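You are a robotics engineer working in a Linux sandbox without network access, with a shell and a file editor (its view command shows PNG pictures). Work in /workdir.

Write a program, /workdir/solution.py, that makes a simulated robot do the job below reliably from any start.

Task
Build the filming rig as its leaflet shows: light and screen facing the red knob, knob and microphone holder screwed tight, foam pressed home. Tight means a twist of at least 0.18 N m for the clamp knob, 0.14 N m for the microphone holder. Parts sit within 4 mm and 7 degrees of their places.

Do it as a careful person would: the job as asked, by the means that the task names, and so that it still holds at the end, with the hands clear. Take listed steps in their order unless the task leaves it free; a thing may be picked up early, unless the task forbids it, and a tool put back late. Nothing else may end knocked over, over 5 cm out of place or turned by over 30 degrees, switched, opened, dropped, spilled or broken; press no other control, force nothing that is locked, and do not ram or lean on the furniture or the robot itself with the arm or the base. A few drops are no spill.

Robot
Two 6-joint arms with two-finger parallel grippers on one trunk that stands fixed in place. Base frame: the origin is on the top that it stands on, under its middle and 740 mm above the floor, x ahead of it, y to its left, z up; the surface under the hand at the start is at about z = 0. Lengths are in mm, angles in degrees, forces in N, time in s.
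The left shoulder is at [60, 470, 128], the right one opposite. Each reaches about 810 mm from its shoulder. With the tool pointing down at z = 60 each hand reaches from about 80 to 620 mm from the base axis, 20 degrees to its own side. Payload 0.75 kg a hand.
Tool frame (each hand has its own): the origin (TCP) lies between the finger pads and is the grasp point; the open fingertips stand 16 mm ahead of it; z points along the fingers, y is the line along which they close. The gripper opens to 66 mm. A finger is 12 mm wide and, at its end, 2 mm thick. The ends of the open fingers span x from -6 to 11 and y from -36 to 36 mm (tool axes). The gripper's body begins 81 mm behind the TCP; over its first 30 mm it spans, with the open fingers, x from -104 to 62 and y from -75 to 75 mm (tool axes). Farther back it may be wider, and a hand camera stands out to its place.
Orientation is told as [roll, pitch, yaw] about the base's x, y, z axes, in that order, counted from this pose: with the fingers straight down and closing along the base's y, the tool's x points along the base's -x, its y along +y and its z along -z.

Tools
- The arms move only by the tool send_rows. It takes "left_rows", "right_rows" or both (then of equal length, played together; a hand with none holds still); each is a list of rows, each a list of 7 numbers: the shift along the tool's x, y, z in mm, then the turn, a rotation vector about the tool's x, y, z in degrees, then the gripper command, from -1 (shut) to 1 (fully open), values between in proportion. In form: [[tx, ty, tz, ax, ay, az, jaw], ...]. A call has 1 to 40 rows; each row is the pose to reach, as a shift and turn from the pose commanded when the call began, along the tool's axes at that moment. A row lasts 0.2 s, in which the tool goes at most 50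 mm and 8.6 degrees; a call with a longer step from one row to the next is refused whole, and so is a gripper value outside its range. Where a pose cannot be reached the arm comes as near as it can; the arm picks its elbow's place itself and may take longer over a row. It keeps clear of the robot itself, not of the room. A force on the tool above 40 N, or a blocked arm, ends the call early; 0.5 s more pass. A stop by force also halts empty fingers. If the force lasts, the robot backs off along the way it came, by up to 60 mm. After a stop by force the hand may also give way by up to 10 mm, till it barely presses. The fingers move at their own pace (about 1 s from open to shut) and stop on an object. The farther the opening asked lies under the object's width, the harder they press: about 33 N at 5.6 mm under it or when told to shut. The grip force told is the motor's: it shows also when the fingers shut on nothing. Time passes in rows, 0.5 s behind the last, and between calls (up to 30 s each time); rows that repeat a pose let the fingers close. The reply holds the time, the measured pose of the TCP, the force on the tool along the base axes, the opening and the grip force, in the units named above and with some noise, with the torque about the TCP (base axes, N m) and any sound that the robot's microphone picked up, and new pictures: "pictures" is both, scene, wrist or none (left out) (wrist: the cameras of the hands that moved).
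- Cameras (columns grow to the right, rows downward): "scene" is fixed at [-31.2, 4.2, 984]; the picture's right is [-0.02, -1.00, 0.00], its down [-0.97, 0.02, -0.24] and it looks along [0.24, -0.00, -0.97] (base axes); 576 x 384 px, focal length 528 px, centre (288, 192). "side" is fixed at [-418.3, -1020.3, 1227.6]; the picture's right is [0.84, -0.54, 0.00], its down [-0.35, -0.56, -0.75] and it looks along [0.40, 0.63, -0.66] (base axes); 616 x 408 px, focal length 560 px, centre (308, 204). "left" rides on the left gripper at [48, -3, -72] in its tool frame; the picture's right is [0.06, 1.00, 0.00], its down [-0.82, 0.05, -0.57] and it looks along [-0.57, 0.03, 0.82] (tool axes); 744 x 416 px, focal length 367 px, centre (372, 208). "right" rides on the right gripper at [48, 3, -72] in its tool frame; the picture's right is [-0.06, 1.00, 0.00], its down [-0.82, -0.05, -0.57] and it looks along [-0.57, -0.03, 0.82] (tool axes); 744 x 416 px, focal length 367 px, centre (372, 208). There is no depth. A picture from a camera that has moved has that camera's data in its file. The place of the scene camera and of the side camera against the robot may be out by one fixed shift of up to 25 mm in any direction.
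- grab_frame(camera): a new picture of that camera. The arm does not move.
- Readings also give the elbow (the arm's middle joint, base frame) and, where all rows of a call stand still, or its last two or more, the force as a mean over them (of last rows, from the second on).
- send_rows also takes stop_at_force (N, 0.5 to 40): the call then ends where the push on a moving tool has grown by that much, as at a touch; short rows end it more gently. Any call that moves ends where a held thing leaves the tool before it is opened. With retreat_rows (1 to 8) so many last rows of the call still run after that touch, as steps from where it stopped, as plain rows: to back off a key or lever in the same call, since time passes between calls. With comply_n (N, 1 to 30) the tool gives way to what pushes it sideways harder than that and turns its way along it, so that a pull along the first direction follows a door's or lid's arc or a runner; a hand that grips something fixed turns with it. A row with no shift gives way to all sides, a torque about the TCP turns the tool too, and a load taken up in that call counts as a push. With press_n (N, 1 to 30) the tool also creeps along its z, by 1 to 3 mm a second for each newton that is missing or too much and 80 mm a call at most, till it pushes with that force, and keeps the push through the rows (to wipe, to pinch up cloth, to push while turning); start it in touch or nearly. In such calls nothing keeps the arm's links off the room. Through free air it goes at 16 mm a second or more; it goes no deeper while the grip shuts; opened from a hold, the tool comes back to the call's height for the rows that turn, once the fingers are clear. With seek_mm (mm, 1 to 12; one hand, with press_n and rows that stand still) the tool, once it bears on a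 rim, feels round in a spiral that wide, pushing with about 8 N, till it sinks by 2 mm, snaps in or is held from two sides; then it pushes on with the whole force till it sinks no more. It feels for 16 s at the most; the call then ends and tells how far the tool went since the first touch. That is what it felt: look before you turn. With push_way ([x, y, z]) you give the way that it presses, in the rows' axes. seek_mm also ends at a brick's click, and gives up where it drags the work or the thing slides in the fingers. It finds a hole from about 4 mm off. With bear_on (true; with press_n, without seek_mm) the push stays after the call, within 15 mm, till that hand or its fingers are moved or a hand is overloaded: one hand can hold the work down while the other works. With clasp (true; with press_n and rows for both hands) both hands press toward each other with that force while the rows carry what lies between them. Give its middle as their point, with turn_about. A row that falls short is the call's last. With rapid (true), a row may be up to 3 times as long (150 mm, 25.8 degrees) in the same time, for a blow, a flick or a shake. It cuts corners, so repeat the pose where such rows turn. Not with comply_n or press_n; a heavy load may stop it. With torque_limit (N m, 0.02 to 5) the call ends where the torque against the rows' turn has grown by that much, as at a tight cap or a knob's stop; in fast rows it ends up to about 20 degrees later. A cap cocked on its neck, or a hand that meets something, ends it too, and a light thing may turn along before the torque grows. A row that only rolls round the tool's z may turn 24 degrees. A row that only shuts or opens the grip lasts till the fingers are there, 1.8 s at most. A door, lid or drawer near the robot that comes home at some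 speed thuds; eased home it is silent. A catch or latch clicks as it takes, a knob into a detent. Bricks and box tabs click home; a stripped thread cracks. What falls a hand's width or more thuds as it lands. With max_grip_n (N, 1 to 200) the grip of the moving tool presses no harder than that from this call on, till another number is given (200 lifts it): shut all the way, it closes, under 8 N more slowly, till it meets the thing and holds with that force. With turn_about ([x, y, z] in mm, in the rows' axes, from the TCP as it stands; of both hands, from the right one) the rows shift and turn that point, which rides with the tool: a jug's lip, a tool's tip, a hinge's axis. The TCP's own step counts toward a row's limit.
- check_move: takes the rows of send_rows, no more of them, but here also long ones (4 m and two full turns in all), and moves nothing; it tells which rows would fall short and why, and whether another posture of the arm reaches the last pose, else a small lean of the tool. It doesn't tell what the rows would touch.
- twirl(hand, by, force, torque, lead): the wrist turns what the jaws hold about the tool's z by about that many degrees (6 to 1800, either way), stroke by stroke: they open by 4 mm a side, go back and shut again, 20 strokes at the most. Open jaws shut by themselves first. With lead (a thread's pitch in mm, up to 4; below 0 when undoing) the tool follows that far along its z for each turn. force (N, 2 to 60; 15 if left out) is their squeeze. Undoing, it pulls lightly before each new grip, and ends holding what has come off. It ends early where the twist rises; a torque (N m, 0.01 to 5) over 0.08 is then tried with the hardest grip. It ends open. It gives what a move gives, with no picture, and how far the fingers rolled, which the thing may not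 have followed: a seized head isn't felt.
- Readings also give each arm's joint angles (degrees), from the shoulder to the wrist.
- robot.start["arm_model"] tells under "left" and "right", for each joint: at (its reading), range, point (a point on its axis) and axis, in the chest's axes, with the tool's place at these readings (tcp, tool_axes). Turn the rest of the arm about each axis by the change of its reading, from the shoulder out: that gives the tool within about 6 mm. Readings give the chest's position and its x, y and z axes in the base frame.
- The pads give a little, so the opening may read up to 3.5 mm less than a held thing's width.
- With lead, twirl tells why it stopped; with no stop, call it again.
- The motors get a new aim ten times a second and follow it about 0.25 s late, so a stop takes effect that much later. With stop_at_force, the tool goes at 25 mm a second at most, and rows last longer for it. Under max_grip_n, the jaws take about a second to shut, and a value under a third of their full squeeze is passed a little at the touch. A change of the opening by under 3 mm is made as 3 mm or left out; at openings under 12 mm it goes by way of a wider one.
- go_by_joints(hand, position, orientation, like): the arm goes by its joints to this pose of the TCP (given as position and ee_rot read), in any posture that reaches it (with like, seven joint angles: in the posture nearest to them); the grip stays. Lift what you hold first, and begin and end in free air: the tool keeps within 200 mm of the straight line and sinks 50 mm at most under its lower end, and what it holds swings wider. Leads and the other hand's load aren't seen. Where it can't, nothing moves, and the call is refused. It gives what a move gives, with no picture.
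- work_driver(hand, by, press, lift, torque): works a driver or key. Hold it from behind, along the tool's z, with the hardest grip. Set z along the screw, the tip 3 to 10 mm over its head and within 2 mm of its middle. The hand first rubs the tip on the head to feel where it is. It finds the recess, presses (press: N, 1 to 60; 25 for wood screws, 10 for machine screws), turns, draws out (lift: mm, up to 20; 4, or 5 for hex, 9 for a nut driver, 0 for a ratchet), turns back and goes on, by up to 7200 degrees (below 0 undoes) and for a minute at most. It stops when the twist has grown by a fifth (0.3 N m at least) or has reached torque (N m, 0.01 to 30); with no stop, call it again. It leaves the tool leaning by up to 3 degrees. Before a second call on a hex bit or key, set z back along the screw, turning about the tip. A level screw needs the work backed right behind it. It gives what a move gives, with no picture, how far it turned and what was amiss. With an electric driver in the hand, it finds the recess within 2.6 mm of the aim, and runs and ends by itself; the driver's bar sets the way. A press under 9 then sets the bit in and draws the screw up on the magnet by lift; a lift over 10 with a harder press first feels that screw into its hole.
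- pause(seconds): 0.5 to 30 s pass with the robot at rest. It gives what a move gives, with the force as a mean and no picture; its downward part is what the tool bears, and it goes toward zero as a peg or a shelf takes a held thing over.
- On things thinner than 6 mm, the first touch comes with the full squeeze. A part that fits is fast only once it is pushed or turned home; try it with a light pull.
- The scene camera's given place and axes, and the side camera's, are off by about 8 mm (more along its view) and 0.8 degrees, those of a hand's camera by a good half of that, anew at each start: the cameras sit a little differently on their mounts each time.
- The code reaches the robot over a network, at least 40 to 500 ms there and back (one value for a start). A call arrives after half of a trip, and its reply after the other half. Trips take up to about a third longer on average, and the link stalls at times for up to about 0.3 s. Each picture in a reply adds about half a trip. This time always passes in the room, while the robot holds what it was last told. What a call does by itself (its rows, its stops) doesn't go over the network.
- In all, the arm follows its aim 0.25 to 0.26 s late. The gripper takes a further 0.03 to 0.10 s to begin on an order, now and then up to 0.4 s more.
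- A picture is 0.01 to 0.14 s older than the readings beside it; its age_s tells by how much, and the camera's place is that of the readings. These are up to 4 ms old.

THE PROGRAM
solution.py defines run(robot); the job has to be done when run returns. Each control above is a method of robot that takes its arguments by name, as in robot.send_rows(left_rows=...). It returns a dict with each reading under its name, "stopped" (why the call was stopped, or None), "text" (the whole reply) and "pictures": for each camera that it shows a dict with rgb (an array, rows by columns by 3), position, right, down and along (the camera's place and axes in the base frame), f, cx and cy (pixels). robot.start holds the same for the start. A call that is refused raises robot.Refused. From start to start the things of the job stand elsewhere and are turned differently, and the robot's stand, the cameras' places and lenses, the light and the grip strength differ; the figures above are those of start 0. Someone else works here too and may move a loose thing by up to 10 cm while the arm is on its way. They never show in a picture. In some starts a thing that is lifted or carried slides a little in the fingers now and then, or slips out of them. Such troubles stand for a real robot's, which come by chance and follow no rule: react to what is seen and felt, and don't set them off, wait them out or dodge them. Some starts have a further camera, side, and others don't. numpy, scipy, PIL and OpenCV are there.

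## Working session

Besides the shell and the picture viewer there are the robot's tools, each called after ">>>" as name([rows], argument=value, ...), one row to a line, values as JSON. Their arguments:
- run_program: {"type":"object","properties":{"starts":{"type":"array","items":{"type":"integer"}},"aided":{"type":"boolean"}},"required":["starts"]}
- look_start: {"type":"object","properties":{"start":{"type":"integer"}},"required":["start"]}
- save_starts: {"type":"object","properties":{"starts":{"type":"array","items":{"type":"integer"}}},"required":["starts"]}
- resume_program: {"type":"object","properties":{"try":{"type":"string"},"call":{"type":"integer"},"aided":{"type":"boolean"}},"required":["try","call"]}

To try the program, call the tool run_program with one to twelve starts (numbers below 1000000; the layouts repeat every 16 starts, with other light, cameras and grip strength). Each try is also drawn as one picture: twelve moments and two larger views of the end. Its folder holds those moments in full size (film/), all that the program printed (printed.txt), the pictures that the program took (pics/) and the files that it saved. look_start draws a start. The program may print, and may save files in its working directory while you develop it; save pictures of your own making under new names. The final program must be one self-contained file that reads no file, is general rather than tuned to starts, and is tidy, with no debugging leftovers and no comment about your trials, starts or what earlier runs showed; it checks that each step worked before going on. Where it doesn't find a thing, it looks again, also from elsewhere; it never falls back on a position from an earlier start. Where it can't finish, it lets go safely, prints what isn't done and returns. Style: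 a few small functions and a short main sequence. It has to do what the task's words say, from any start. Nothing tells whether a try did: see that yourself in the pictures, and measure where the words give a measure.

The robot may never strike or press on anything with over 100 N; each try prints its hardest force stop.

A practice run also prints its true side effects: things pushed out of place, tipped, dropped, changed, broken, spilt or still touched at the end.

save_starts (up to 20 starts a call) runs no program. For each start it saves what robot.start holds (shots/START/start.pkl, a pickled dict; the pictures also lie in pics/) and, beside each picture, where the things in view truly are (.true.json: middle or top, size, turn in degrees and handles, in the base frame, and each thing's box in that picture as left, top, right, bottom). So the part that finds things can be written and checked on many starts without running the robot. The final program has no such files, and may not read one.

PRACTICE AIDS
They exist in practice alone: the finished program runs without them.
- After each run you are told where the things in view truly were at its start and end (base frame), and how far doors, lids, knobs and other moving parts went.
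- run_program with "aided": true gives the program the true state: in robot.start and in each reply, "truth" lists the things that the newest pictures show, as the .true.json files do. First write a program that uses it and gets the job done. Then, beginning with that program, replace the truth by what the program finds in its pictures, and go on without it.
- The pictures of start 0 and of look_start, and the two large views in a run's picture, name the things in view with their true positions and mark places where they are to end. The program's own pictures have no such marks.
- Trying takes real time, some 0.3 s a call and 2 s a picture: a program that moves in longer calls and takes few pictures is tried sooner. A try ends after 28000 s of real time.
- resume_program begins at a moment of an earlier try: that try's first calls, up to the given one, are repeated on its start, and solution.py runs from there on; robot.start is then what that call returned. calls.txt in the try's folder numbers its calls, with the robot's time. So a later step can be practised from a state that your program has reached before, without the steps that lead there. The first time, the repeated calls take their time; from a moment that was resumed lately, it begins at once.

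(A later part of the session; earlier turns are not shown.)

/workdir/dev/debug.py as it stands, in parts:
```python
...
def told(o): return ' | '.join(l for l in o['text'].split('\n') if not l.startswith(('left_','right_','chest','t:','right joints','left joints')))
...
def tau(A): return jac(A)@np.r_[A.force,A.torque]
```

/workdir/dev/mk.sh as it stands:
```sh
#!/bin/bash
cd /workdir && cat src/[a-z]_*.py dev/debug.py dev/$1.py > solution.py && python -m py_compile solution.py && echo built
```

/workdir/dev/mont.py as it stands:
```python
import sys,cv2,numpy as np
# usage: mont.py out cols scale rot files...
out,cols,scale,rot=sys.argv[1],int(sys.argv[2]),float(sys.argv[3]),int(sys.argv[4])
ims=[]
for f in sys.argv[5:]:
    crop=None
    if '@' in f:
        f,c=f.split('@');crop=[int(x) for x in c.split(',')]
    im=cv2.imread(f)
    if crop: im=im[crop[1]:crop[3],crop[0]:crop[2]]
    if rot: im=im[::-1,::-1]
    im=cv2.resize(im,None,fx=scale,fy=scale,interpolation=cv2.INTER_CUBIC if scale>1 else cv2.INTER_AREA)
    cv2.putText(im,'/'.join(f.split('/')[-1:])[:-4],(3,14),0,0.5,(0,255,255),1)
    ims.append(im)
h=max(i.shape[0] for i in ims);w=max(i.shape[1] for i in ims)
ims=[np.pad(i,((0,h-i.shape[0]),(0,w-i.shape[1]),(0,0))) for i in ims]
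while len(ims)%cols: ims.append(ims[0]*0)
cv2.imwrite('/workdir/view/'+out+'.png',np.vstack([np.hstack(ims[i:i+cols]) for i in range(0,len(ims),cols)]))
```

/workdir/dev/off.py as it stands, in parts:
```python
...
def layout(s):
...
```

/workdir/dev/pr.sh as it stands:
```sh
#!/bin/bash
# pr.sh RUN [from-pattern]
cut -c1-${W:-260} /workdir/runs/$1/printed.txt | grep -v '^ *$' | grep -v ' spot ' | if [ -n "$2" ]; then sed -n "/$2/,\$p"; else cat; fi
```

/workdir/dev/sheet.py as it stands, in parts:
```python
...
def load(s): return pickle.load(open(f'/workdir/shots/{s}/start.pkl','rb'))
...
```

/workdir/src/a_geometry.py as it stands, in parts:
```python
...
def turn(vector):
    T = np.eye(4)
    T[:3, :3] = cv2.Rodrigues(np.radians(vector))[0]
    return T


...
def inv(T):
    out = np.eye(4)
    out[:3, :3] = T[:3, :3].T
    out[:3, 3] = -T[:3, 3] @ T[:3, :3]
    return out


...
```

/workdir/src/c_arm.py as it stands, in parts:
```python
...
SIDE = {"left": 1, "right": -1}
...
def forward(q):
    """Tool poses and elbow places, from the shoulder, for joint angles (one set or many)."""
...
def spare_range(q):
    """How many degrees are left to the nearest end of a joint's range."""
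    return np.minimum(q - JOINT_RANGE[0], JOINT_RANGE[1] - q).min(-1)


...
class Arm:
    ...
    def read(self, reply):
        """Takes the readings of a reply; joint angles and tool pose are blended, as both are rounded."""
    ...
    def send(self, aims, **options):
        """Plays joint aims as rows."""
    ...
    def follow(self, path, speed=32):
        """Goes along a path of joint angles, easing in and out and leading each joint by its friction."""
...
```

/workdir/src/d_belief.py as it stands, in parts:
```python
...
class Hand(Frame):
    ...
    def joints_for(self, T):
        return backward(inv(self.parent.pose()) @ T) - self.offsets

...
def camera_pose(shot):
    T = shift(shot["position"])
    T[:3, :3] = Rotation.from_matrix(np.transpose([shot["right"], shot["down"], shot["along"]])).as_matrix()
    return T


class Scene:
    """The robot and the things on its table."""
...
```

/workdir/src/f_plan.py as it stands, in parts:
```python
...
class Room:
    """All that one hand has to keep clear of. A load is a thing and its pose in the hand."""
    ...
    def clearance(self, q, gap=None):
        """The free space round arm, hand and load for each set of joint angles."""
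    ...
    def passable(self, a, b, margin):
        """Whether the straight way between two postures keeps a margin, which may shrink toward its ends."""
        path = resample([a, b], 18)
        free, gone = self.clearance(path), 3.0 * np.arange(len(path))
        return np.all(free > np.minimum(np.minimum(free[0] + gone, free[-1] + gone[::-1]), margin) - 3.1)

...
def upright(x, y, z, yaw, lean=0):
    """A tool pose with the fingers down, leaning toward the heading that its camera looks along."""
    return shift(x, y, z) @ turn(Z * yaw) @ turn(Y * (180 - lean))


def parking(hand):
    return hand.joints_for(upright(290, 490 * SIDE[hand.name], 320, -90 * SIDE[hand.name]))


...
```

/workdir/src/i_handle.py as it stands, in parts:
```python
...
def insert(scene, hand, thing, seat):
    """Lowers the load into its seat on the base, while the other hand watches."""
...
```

```bash
cd /workdir && ls view | head -80; ls runs/020_start0 | head -80; W=220 dev/pr.sh 020_start0 "CHECKPOINT microphone" | tail -70
```

```text
a.png
m.png
m2.png
sheet0.png
sheet1.png
sheet2.png
sheet3.png
calls.txt
ck_419.pkl
ck_532.pkl
ck_573.pkl
dbg
film
film.png
pics
printed.txt
solution.py
v091.jpg
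v092.jpg
v093.jpg
v094.jpg
v095.jpg
v096.jpg
v097.jpg
v098.jpg
v099.jpg
v100.jpg
v101.jpg
v102.jpg
v103.jpg
v104.jpg
v105.jpg
v106.jpg
v107.jpg
v108.jpg
v109.jpg
v110.jpg
v111.jpg
v112.jpg
v113.jpg
v114.jpg
v115.jpg
v116.jpg
v117.jpg
v118.jpg
v119.jpg
v120.jpg
v121.jpg
v122.jpg
v123.jpg
v124.jpg
v125.jpg
v126.jpg
v127.jpg
v128.jpg
v129.jpg
v130.jpg
v131.jpg
v132.jpg
v133.jpg
v134.jpg
v135.jpg
v136.jpg
v137.jpg
v138.jpg
v139.jpg
v140.jpg
v141.jpg
v142.jpg
v143.jpg
[532 1017s] CHECKPOINT microphone
[532 1017s] plan microphone 33 36 [1.53]
[532 1017s] leg left [   5.62    0.     80.87   -0.   -165.     -0.  ] [176.   -66.73  40.  ]
[534 1026s]   parked right [ 0.11  0.   -0.02 -0.07 -0.01  0.1 ]
  pic 128 left base 0.93/68 crad 0.96/141 knob 0.96/90 boar 0.87/284 micr 0.78/129
  pic 129 left base 0.95/66 crad 0.92/66 knob 0.97/96 boar 0.80/289 micr 0.79/174
[539 1034s]   settle [ 0.45  1.59 -5.33] [ 0.22 -0.13  0.11 -0.06 -0.12 -0.03]
[540 1037s]   settle [-0.7   0.47 -0.09] [ 0.2  -0.04  0.    0.16 -0.14 -0.26]
[541 1039s] at grasp [ 0.11  0.29 -0.01  0.09 -0.19  0.11] [-0.6 -2.1  4.4]
[542 1040s] gripped microphone 24.7 26 33.2
  pic 130 left base 0.96/47 crad 0.50/60 knob 0.99/96!20 boar 0.75/207 micr 0.99/185
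[544 1042s] lifted [ 1.11 -0.16 -5.07 -0.27 -0.81  0.45] 24.7
  pic 131 left base 0.97/74 crad 0.52/42 knob 0.56/26 hold 0.69/43 phon 0.97/37 micr 0.97/183
  pic 132 right base 0.98/54 crad 0.85/62 hold 0.74/132 post 0.82/33 ring 0.77/145 phon 0.89/71 boar 0.76/112 micr 0.53/122
[548 1050s] hover [ 1.43 -0.07 50.51 -1.04 -0.47  0.57] in hand [-15.16  -0.18  74.8   -0.34 164.66   0.12]
[549 1054s]   settle [ -0.38   1.4  -13.62] [-0.11 -0.64 -0.26 -0.08  0.28  0.16]
[550 1056s]   settle [ 0.06  1.46 -3.13] [-0.18 -1.   -0.16  0.03 -0.05 -0.19]
[551 1058s]   settle [-0.63 -0.46  2.27] [-0.22 -0.86  0.03  0.27 -0.18 -0.14]
[552 1060s]   settle [ 0.22 -0.41  0.51] [-0.24 -0.75 -0.08  0.29  0.02 -0.27]
  pic 133 left base 0.71/78 crad 0.44/44 knob 0.34/31 phon 0.97/40 micr 0.97/183
  pic 134 right base 0.97/54 crad 0.91/62 hold 0.71/119 post 0.88/31 ring 0.77/143 phon 0.92/70 boar 0.83/108 micr 0.63/123
[554 1060s] hover [-1.9  -0.15 47.   -0.05  1.25  0.19] in hand [-13.68  -0.4   74.77  -0.04 165.77   0.36]
[555 1063s]   settle [  0.37   1.75 -11.53] [-0.15 -1.95 -0.12 -0.04 -0.11  0.06]
[556 1065s]   settle [ 0.03  0.48 -8.02] [-0.24 -3.15  0.54  0.15 -0.65 -0.31]
[557 1067s]   settle [-0.71 -0.08 -0.51] [-0.25 -3.3   0.74  0.32 -0.82 -0.19]
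[558 1070s]   settle [-0.67  0.41 -0.12] [-0.26 -3.06  0.36  0.39 -0.59 -0.03]
[559 1072s]   settle [-0.05  0.23  0.38] [-0.11 -2.94  0.19  0.02 -0.46 -0.01]
  pic 135 left base 0.97/75 crad 0.56/41 knob 0.63/27 hold 0.89/21 phon 0.97/37 micr 0.97/183
  pic 136 right base 0.96/54 crad 0.89/62 hold 0.65/120 post 0.94/31 ring 0.77/143 phon 0.92/70 boar 0.79/110 micr 0.53/117
[561 1072s] hover [-0.21  0.01 46.57  0.01  0.58 -0.24] in hand [-13.31  -0.2   74.76  -0.4  166.08   0.06]
[562 1074s]   sink 2.5 1.4 [  2.4 -16.2   2. ] 
[563 1075s]   sink 5.0 4.62 [  2.2 -16.8   2.4] 
[564 1076s]   sink 7.5 4.96 [  1.6 -11.3   1.7] 
[565 1077s]   sink 10.0 4.95 [  2.6 -14.4   4.8] 
  pic 137 left base 1.00/74 crad 0.97/40 knob 1.00/23 hold 0.84/33 phon 1.00/36 micr 0.98/184
  pic 138 right base 0.95/55 crad 0.95/61 hold 0.67/113 post 0.97/30 ring 0.77/142 phon 0.89/72 boar 0.83/108 micr 0.52/117
[568 1078s] lowered [-0.28  0.28 41.26  0.07  1.1   0.41] in hand [-12.95  -0.25  74.7   -0.23 166.39   0.16]
  pic 139 left base 0.99/76 crad 0.80/20 micr 0.54/141 boar 1.00/23
  pic 140 right base 0.95/54 crad 0.91/62 hold 0.76/112 post 0.92/30 ring 0.77/142 phon 0.92/70 micr 0.33/162 boar 0.84/99
[572 1082s] placed [-1.22 -1.34 37.78 -0.13 -0.23  0.41]
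[572 1082s] errors base [-3.  2.  0.] crad [-2.  2.  0.] knob [-3.  1.  0.] hold [-3.  2.  0.] post [-3.  1. -1.] ring [-4.  1.  0.] phon [-3.  2.  0.] micr [-1.  2. 21.] boar [-3.  2.  0.] foam [-4. -0.  0.]
[573 1084s] CHECKPOINT foam
[573 1084s] plan foam 9 26 [5.95 9.16 9.19 9.16]
[573 1084s] leg right [ -3.    0.   26.5 180.    0.    0. ] [176.91 -66.28 103.  ]
[575 1093s]   parked left [ 0.01  0.02 -0.08  0.   -0.02  0.1 ]
  pic 141 right foam 1.00/126
  pic 142 right foam 1.00/143
[580 1102s]   settle [-2.59 -0.66 -5.16] [ 0.04 -0.24  0.19  0.4  -0.3  -0.36]
[581 1104s]   settle [-0.01  0.42  0.28] [ 0.08 -0.17  0.15  0.17 -0.2  -0.22]
[582 1106s] at grasp [ 0.2   0.62 -0.95 -0.21 -0.15 -0.15] [2.9 1.  3.9]
[583 1108s] gripped foam 23.0 42 30.8
  pic 143 right foam 0.16/66 foam 0.27/62
Traceback (most recent call last):
  File "solution.py", line 1743, in run
    try: bring(scene,thing);break
         ~~~~~^^^^^^^^^^^^^
  File "solution.py", line 1646, in bring
    pick(scene, leg.hand, thing, leg.grasp)
    ~~~~^^^^^^^^^^^^^^^^^^^^^^^^^^^^^^^^^^^
  File "solution.py", line 1528, in pick
    look_at_load(scene, hand, thing, [hand.camera])
    ~~~~~~~~~~~~^^^^^^^^^^^^^^^^^^^^^^^^^^^^^^^^^^^
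  File "solution.py", line 1473, in look_at_load
    raise Setback(f"the {thing.name} can't be made out in the fingers")
<run_path>.Setback: the foam can't be made out in the fingers
25.331682081
```

View /workdir/start0/pics/000_scene.png

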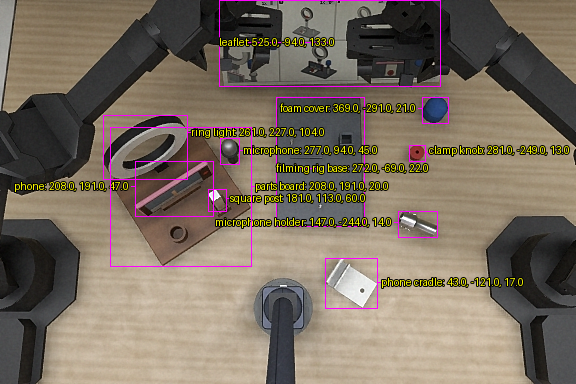

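```bash
cd /workdir && ls data data/* | head -100; ls runs; python dev/mont.py m 2 0.5 0 runs/020_start0/v130.jpg runs/020_start0/v136.jpg runs/020_start0/v138.jpg runs/020_start0/v140.jpg runs/020_start0/v142.jpg runs/020_start0/v143.jpg
```

```text
data/EY.pkl
data/V3c.pkl
data/V4_11.pkl
data/V4_5.pkl
data/V4_7.pkl

data:
EY.pkl
V3c.pkl
V4_11.pkl
V4_5.pkl
V4_7.pkl
r3

data/r3:
base_-30_-25_r.png
base_-30_0_r.png
base_-90_0_r.png
base_150_-25_r.png
base_150_0_r.png
base_200_0_r.png
base_30_-25_r.png
base_30_0_r.png
base_90_-25_r.png
base_90_0_r.png
board_-150_10_l.png
board_-30_10_l.png
board_-90_10_l.png
board_34_10_l.png
board_90_10_l.png
cover_-60_0_r.png
cover_0_0_r.png
cover_120_-45_r.png
cover_120_0_r.png
cover_180_0_r.png
cover_60_-45_r.png
cover_60_0_r.png
cradle_120_-45_r.png
cradle_60_-45_r.png
holder_-60_0_r.png
holder_0_0_r.png
holder_120_-45_r.png
holder_120_0_r.png
holder_180_0_r.png
holder_60_0_r.png
jaw-0.5_l.png
jaw-0.5_r.png
jaw-1_l.png
jaw-1_r.png
jaw0.5_l.png
jaw0.5_r.png
jaw0_l.png
jaw0_r.png
jaw1_l.png
jaw1_r.png
knob_-60_0_r.png
knob_0_0_r.png
knob_120_-45_r.png
knob_120_0_r.png
knob_180_0_r.png
knob_60_-45_r.png
knob_60_0_r.png
mic_-60_0_l.png
mic_0_-20_l.png
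mic_60_0_l.png
phone_-10_-40_l.png
phone_-56_-40_l.png
phone_20_-25_l.png
post_-100_-10_l.png
post_-56_-40_l.png
post_34_-10_l.png
ring_-150_-30_l.png
ring_-30_-30_l.png
ring_-90_-30_l.png
ring_34_-30_l.png
002_start0
003_start0
004_start11
004_start5
004_start7
005_start5
006_start5
007_start5
008_start0
008_start14
009_start10
009_start12
009_start13
009_start15
009_start2
009_start3
009_start6
009_start7
009_start8
009_start9
010_start0
011_start0
012_start0
013_start0
014_start0
015_start0
016_start0
017_start0
018_start0
019_start0
020_start0
x009_start1
```

View /workdir/view/m.png

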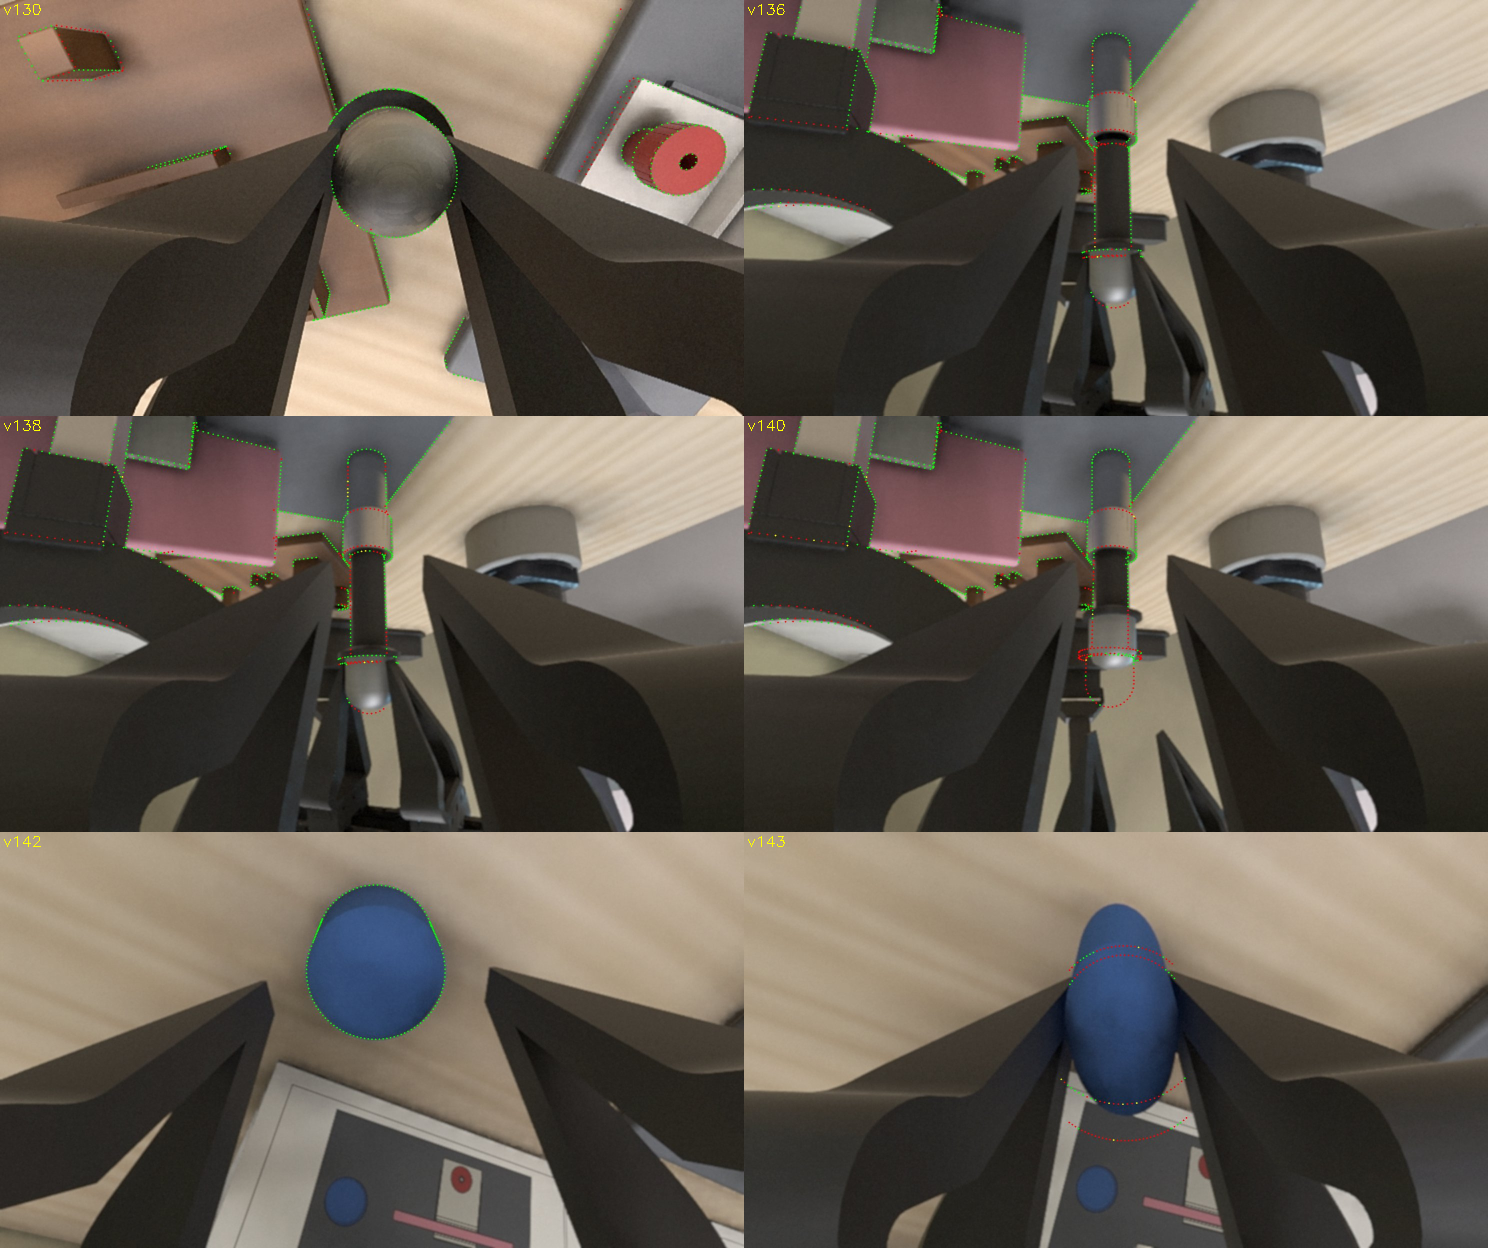

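```bash
cd /workdir && ls runs/002_start0 runs/002_start0/pics | head -80
```

```text
runs/002_start0:
calls.txt
film
film.png
pics
printed.txt
solution.py

runs/002_start0/pics:
000_left.json
000_left.png
000_right.json
000_right.png
000_scene.json
000_scene.png
000_side.json
000_side.png
002_right.json
002_right.png
003_right.json
003_right.png
005_right.json
005_right.png
006_right.json
006_right.png
008_right.json
008_right.png
010_right.json
010_right.png
011_right.json
011_right.png
013_right.json
013_right.png
015_right.json
015_right.png
016_right.json
016_right.png
018_right.json
018_right.png
018_scene.json
018_scene.png
019_right.json
019_right.png
019_scene.json
019_scene.png
020_side.json
020_side.png
```

```bash
cd /workdir && python dev/mont.py m 3 0.6 0 runs/002_start0/pics/0{02,03,05,06,08,10,11,13,15,16,18}_right.png
```

```text
(no output)
```

View /workdir/view/m.png

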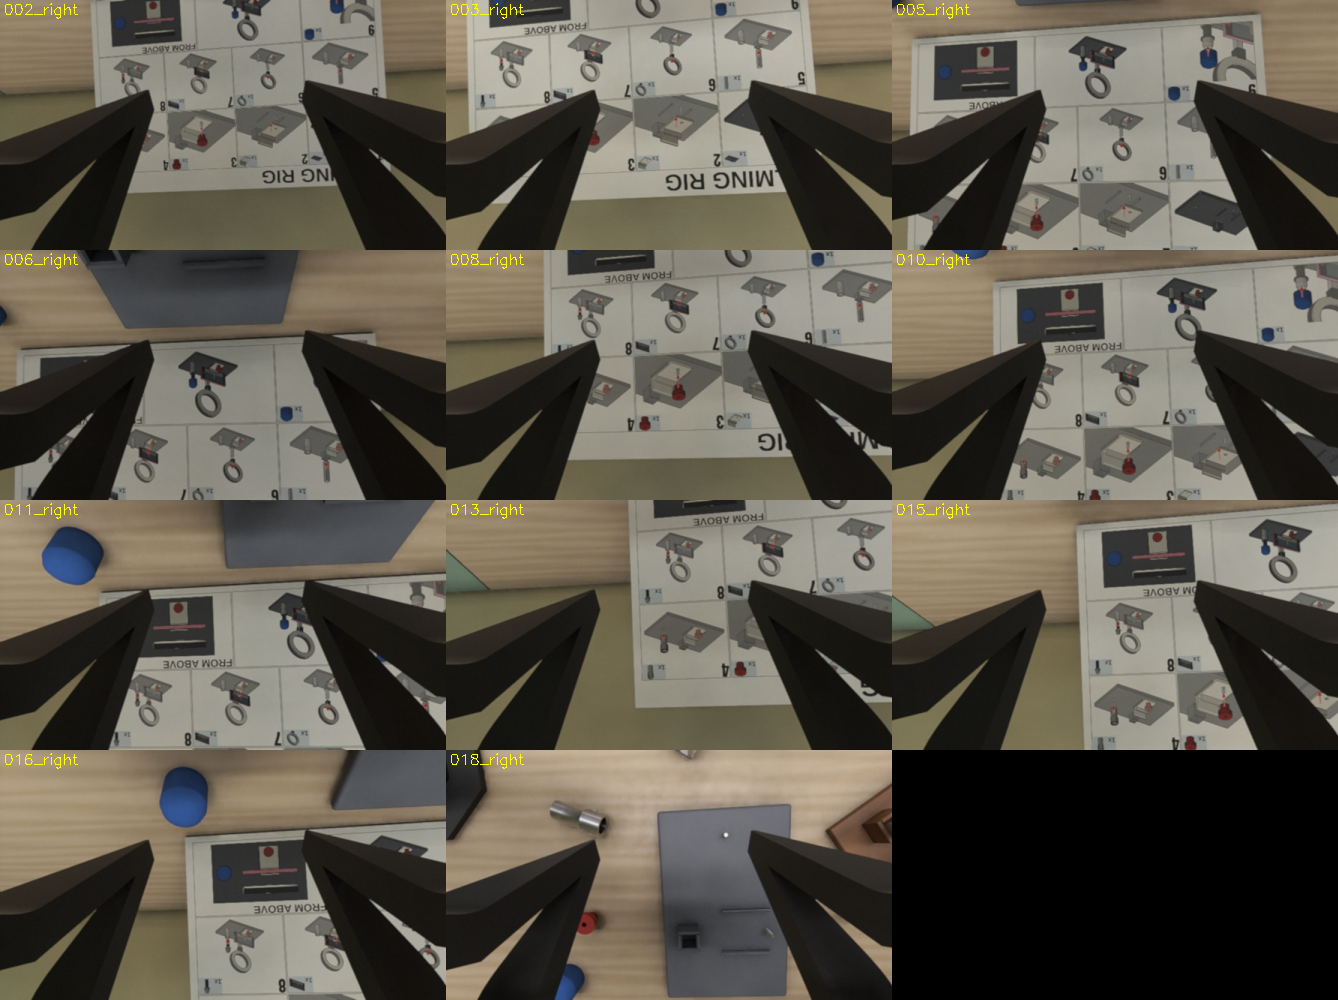

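```bash
cd /workdir && python dev/mont.py m 2 5 1 runs/002_start0/pics/005_right.png@470,20,620,150 runs/002_start0/pics/006_right.png@280,160,430,290
```

```text
(no output)
```

View /workdir/view/m.png

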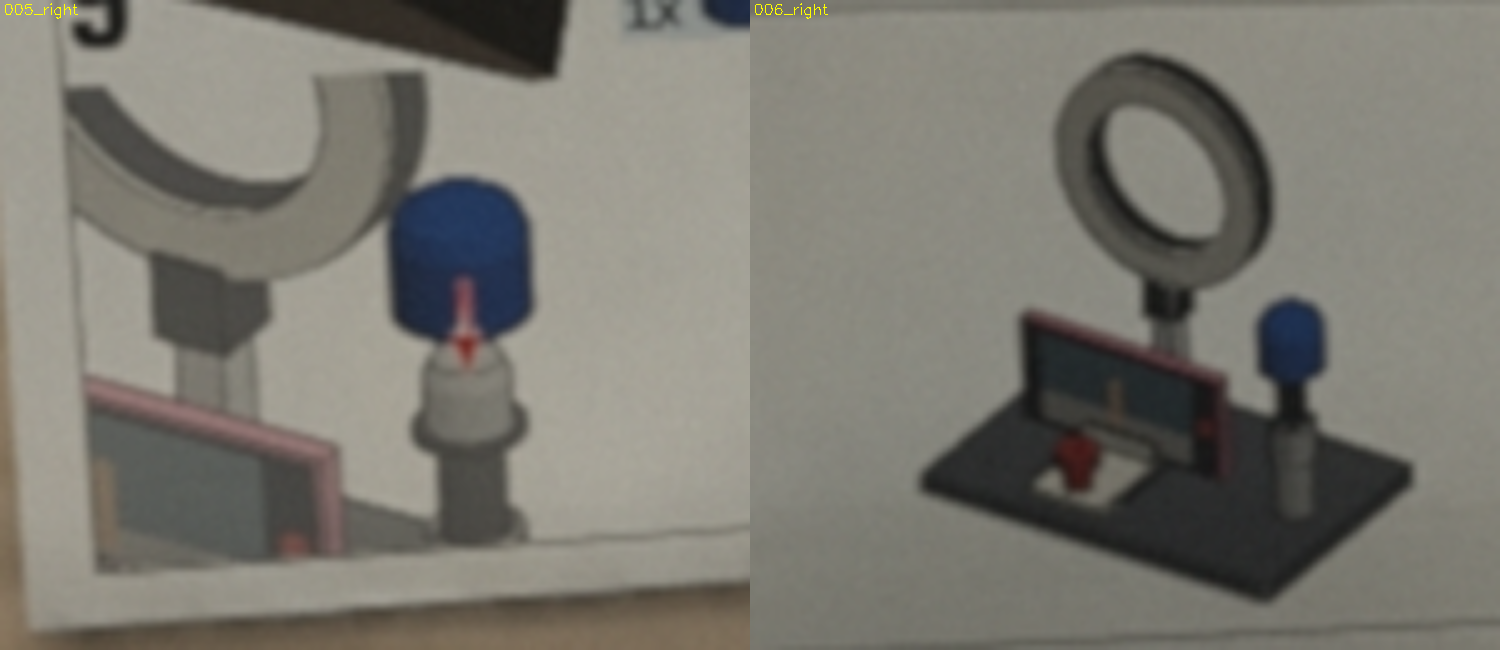

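```bash
cd /workdir && cat dev/off.py dev/tplan.py; ls runs/020_start0/pics | tail -32 | tr '\n' ' '; sed -n 545,562p runs/020_start0/calls.txt | cut -c1-200; cat runs/020_start0/pics/$(ls runs/020_start0/pics | grep left.json | tail -3 | head -1); for r in 014 017 018; do grep -h -B1 settle runs/${r}_start0/printed.txt | grep -v "^--" | awk '/settle/{if(!s)print; s=1; next}{s=0}' | cut -c1-110 | head -12; done
```

```text
# offline helpers: rebuild survey pictures with calibrated cameras
import glob
exec(''.join(open(f).read() for f in sorted(glob.glob('/workdir/src/[a-z]_*.py'))+['/workdir/dev/debug.py']))
SURVEYS=sorted(glob.glob('/workdir/runs/00[89]_start*'),key=lambda f:int(f.split('start')[1]))
def survey(path):
    D=pickle.load(open(path+'/tape.pkl','rb'))
    class R: start=D['start']
    sc=Scene(R);shots=[o['pictures'][kw['camera']] for k,kw,o in D['tape'] if k=='grab_frame'][1:]
    nf=len(sc.cameras);n=(len(shots)-nf-4)//2;shots=shots[:nf]+shots[nf+2:nf+2+n]+shots[nf+4+n:]
    def views():
        for shot,v in zip(shots,D['views']):
            for h,q,g in zip(sc.hands,v['qs'],v['gs']): h.arm.q,h.arm.gap=q,g
            cam=[c for c in sc.cameras+[h.camera for h in sc.hands] if c.name==v['name']][0]
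            R.grab_frame=lambda camera: dict(pictures={camera:shot})
            p=sc.take(cam)
            if cam.parent is sc.table: cam.local=v['C']
            else:
                fit(p,cam.parent,[]);Dev.pic=None;Dev.marks=[];m=cam.parent.parent;m.local=v['C']@inv(cam.pose())@m.local
            p=sc.take(cam);p.pose=lambda C=v['C']:C
            yield p
    return sc,D,views()
def layout(s):
    class R: start=pickle.load(open(f'/workdir/shots/{s}/start.pkl','rb'))
    sc=Scene(R);Dev.truth={}
    for f in glob.glob(f'/workdir/shots/{s}/pics/*.true.json'):
        for t in json.load(open(f))['things']:
            if t['name'] in TRUE: Dev.truth[TRUE[t['name']]]=t
    Dev.truth.setdefault('board',dict(Dev.truth['phone'],foot_top_z=[0,0]))
    if s==14: Dev.truth['microphone']['yaw']+=90
    for n,t in sc.things.items(): t.put(sc.table,true_pose(t),np.zeros(6))
    return sc
def describe(l):
    G=l.grasp.pose;return '%s %s z%s y%s'%(l.hand.name[0],G[:3,3].round(),G[:3,2].round(1),G[:3,1].round(1))
import sys
exec(open('/workdir/dev/off.py').read())
L=[]
def log(*a): L.append(a)
for s in range(int(sys.argv[1]),16,2):
    sc=layout(s);print(s,end=': ')
    for n,(seat,d) in SEATS.items():
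        th=sc.things[n];t=time.process_time()
        try: legs=plan_legs(sc,th);out=''.join(l.hand.name[0]+'%d'%angle_between(l.grasp.pose[:3,2],-Z)+('@%d'%l.grasp.pose[0,3] if n in('ring','phone') else '')+('R' if l.grasp.width==23 else '') for l in legs)
        except Setback as e: out='FAIL %d %d'%L[-1][2:4]
        print(n[:4],out,'%.1f (%.0fs)'%(L[-1][-1].min(),time.process_time()-t),end=' | ',flush=True)
        th.put(sc.things['base'],seat,np.zeros(6))
    print()
590_left.json 590_left.png 592_left.json 592_left.png 599_left.json 599_left.png 602_left.json 602_left.png 603_right.json 603_right.png 608_left.json 608_left.png 609_right.json 609_right.png 615_left.json 615_left.png 616_right.json 616_right.png 622_left.json 622_left.png 623_right.json 623_right.png 626_left.json 626_left.png 627_right.json 627_right.png 633_right.json 633_right.png 635_right.json 635_right.png 641_right.json 641_right.png 545 1046.5 s send_rows
546 1050.5 s send_rows
547 1050.6 s grab_frame
548 1050.7 s grab_frame
549 1053.5 s send_rows
550 1055.7 s send_rows
551 1057.8 s send_rows
552 1060.0 s send_rows
553 1060.0 s grab_frame
554 1060.1 s grab_frame
555 1063.0 s send_rows
556 1065.2 s send_rows
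557 1067.3 s send_rows
558 1069.5 s send_rows
559 1071.7 s send_rows
560 1071.8 s grab_frame
561 1071.8 s grab_frame
562 1073.7 s send_rows
{"position": [187.9, -84.9, 248.0], "right": [-0.6546, -0.7529, 0.068], "down": [-0.7007, 0.6381, 0.3193], "along": [-0.2838, 0.1613, -0.9453], "f": 366.7, "cx": 372.0, "cy": 208.0, "age_s": 0.128}[46 133s]   settle [ 0.01 -0.85 -2.76] [ 0.11  0.32  0.15 -0.26 -0.14 -0.02]
[56 157s]   settle [-2.25  0.29 -5.38] [ 0.17  0.7  -0.16  0.1   0.15 -0.2 ]
[60 162s]   settle [-1.25  0.38 -0.03] [ 0.06  0.19 -0.34  0.17  0.5  -0.12]
[84 201s]   settle [0.98 2.72 2.53] [ 0.14 -0.35 -0.15  0.17 -0.32  0.1 ]
[94 220s]   settle [ 1.52 -0.54 -2.35] [-0.09  0.14  0.22 -0.21 -0.42  0.31]
[98 225s]   settle [-0.67 -0.47 -1.4 ] [ 0.06  0.14  0.04 -0.05  0.09  0.02]
[86 206s]   settle [-0.98  0.98  3.36] [ 0.1  -0.45 -0.22  0.3   0.58 -0.27]
[96 230s]   settle [-0.49  0.9   0.33] [ 0.17  0.26 -0.52 -0.16  0.45  0.08]
[100 235s]   settle [-0.45  0.26  1.25] [-0.02 -0.18  0.07  0.18 -0.03 -0.09]
[118 266s]   settle [0.77 0.39 1.21] [ 0.11  0.14 -0.5  -0.45  0.45  0.45]
[132 293s]   settle [ 0.12 -0.27  0.5 ] [-0.08 -0.11  0.1   0.15 -0.05 -0.09]
[145 318s]   settle [-0.21 -0.28  0.62] [ 0.06 -0.11  0.08 -0.15  0.03  0.11]
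[159 345s]   settle [-0.09 -0.08 -1.59] [-0.01  0.08  0.18  0.03 -0.26  0.07]
[172 370s]   settle [0.6  0.5  0.79] [-0.02  0.05 -0.25 -0.03  0.13 -0.09]
[185 394s]   settle [-0.48 -0.12 -1.28] [ 0.02  0.1   0.08  0.05 -0.06 -0.16]
[199 421s]   settle [-0.12 -0.41 -0.27] [-0.03 -0.11  0.25  0.05 -0.2   0.1 ]
[212 445s]   settle [0.11 0.47 0.96] [ 0.02  0.02 -0.23 -0.03  0.19  0.08]
[236 484s]   settle [0.07 1.61 1.99] [ 0.25 -0.02 -0.46 -0.2   0.46  0.03]
[245 504s]   settle [-0.22  1.68  1.81] [-0.12 -0.39 -0.26  0.44 -0.21 -0.64]
[249 509s]   settle [-0.41  0.34  1.08] [ 0.03 -0.17 -0.14  0.32  0.14 -0.22]
[267 539s]   settle [-0.49  2.74  2.41] [ 0.25  0.1  -0.66  0.26  0.65 -0.08]
[277 562s]   settle [0.15 0.32 1.17] [ 0.11  0.16 -0.47 -0.2   0.55  0.21]
[280 565s]   settle [-0.94 -1.01 -1.77] [ 0.    0.03  0.32  0.15 -0.2  -0.16]
[299 604s]   settle [ 1.35 -0.29  0.68] [-0.1  -0.1   0.01 -0.2  -0.03  0.18]
[305 624s]   settle [-0.33  0.19 -0.11] [ 0.1   0.06 -0.06 -0.1   0.06  0.06]
[310 643s]   settle [ 0.07 -0.1   0.48] [ 0.07 -0.23  0.25 -0.19 -0.32  0.08]
[315 660s]   settle [-0.07  0.1  -0.23] [-0.14  0.18 -0.23  0.36  0.3  -0.26]
[320 678s]   settle [-0.34  0.5  -0.3 ] [ 0.15 -0.    0.07 -0.2  -0.22  0.04]
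[338 707s]   settle [-1.89 -0.25  0.82] [ 0.06 -0.48  0.66  0.3  -0.62 -0.89]
```

```bash
cd /workdir && cat > /tmp/q.py <<'E'
exec(open('/workdir/dev/off.py').read())
sc=layout(0);h=sc.hands[0]
for n in (602,608,615,622):
    C=camera_pose(json.load(open(f'runs/020_start0/pics/{n}_left.json')))
    print(h.joints_for(C@inv(h.camera.local)))
print(sc.robot.start['arm_model']['left'])
E
python /tmp/q.py
```

```text
[-82.53  30.31  59.08   9.4   76.26 139.66]
[-82.06  29.17  61.75   8.75  73.46 140.26]
[-81.89  29.71  60.75   8.1   74.67 140.87]
[-81.92  29.33  62.43   8.22  73.12 140.64]
{'at': [54.28, 32.54, 0.0, 38.8, 0.04, 109.54, 54.23], 'range': [[-175.0, 175.0], [-104.0, 70.0], [0.0, 0.0], [2.0, 178.0], [-175.0, 175.0], [-105.0, 126.0], [-175.0, 175.0]], 'point': [[60.0, 470.0, -48.0], [60.0, 470.0, 0.0], [60.0, 470.0, 0.0], [183.5, 298.2, 220.9], [294.2, 144.4, 284.9], [349.5, 67.5, 316.9], [348.5, 68.7, 212.1]], 'axis': [[0.0, 0.0, -1.0], [0.8119, 0.5839, 0.0], [0.0, 0.0, 0.0], [0.8119, 0.5839, 0.0], [-0.5532, 0.7692, -0.3199], [0.812, 0.5837, -0.0007], [0.0095, -0.0121, 0.9999]], 'slides': [False, False, False, False, False, False, False], 'tcp': [347.7, 69.9, 117.2], 'tool_axes': [[-1.0, 0.0001, 0.0087], [0.0002, 0.9999, 0.0121], [-0.0087, 0.0121, -0.9999]]}
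```

```bash
cd /workdir && cat > dev/e8.py <<'E'
def run(robot):
    scene=Scene(robot);rs=np.random.default_rng(1);out=[]
    for h in scene.hands: h.arm.follow([h.arm.q + [0, -12, 0, 0, 8, 0], parking(h)])
    for h in scene.hands:
        A=h.arm;s=SIDE[h.name]
        def go(q):
            T=A.shoulder@forward(q)[0]@turn(Y*180);fl=-s
            like=np.insert(q*[fl,1,1,fl,1,fl],2,0)
            o=robot.go_by_joints(hand=h.name,position=T[:3,3].tolist(),orientation=Rotation.from_matrix(T[:3,:3]).as_euler('xyz',degrees=True).tolist(),like=like.tolist())
            A.read(o);A.aim=q;return o
        n=0
        while n<45:
            T=upright(rs.uniform(200,380),s*rs.uniform(-160,300),rs.uniform(260,330),rs.uniform(-180,180),rs.uniform(-40,40))
            q=h.joints_for(T)
            if spare_range(q)<8 or Room(scene,h).clearance(q)[0]<50 or not Room(scene,h).passable(A.q,q,40): continue
            try:
                A.follow([q+rs.uniform(-4,4,6)])
                o=go(q)
            except Exception as e: print(e);continue
            if n<2: print(o['text'])
            rec=[(A.q,tau(A),A.force)]
            for k in range(2):
                o=A.send([A.aim]*2);rec.append((A.q,tau(A),A.force))
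                if told(o): print(told(o))
            out.append((h.name,q,rec));n+=1
    pickle.dump(out,open('lag.pkl','wb'));print(' '*3000)
E
dev/mk.sh e8
```

```text
built
```

>>> run_program(starts=[0,5], aided=true)

```text
start 0: the program ran to its end; ended at 809 s after 378 calls; force stops 0; side effects: none; picture: runs/021_start0/film.png
truly, at the start (base frame, mm): filming rig base middle [272.0, -69.0, 22.0], turned 179.0 degrees; square post middle [181.0, 113.0, 60.0], turned -56.0 degrees; ring light middle [261.0, 227.0, 104.0], turned -56.0 degrees; phone cradle middle [43.0, -121.0, 17.0], turned -34.0 degrees; phone middle [208.0, 191.0, 47.0], turned -56.0 degrees; microphone middle [277.0, 94.0, 45.0], turned -21.0 degrees; clamp knob middle [281.0, -249.0, 13.0], turned 106.0 degrees; microphone holder middle [147.0, -244.0, 14.0], turned -112.0 degrees; foam cover middle [369.0, -291.0, 21.0], turned -9.0 degrees; leaflet middle [525.0, -94.0, 133.0], turned -89.0 degrees; parts board middle [208.0, 191.0, 20.0], turned -56.0 degrees
truly, at the end (base frame, mm): filming rig base middle [272.0, -69.0, 22.0], turned 179.0 degrees; square post middle [181.0, 113.0, 60.0], turned -56.0 degrees; ring light middle [261.0, 227.0, 104.0], turned -56.0 degrees; phone cradle middle [43.0, -121.0, 17.0], turned -34.0 degrees; phone middle [208.0, 191.0, 47.0], turned -56.0 degrees; microphone middle [277.0, 94.0, 45.0], turned -21.0 degrees; clamp knob middle [281.0, -249.0, 13.0], turned 106.0 degrees; microphone holder middle [147.0, -244.0, 14.0], turned -112.0 degrees; foam cover middle [369.0, -291.0, 21.0], turned -9.0 degrees; leaflet middle [525.0, -94.0, 133.0], turned -89.0 degrees; parts board middle [208.0, 191.0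, 20.0], turned -56.0 degrees

start 5: the program ran to its end; ended at 900 s after 378 calls; force stops 0; side effects: none; picture: runs/021_start5/film.png
truly, at the start (base frame, mm): filming rig base middle [244.0, -46.0, 22.0], turned -17.0 degrees; square post middle [395.0, 157.0, 60.0], turned -76.0 degrees; ring light middle [510.0, 236.0, 104.0], turned -76.0 degrees; phone cradle middle [335.0, -429.0, 17.0], turned 73.0 degrees; phone middle [446.0, 220.0, 47.0], turned -76.0 degrees; microphone middle [209.0, 176.0, 45.0], turned -174.0 degrees; clamp knob middle [199.0, -340.0, 13.0], turned -170.0 degrees; microphone holder middle [445.0, -130.0, 14.0], turned 45.0 degrees; foam cover middle [431.0, -383.0, 21.0], turned -78.0 degrees; leaflet middle [618.0, -175.0, 133.0], turned -90.0 degrees; parts board middle [446.0, 220.0, 20.0], turned -76.0 degrees
truly, at the end (base frame, mm): filming rig base middle [244.0, -46.0, 22.0], turned -17.0 degrees; square post middle [395.0, 157.0, 60.0], turned -76.0 degrees; ring light middle [510.0, 236.0, 104.0], turned -76.0 degrees; phone cradle middle [335.0, -429.0, 17.0], turned 73.0 degrees; phone middle [446.0, 220.0, 47.0], turned -76.0 degrees; microphone middle [209.0, 176.0, 45.0], turned -174.0 degrees; clamp knob middle [199.0, -340.0, 13.0], turned -170.0 degrees; microphone holder middle [445.0, -130.0, 14.0], turned 45.0 degrees; foam cover middle [431.0, -383.0, 21.0], turned -78.0 degrees; parts board middle [446.0, 220.0, 20.0], turned -76.0 degrees; leaflet middle [618.0, -175.0, 133.0], turned -90.0 degrees
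```

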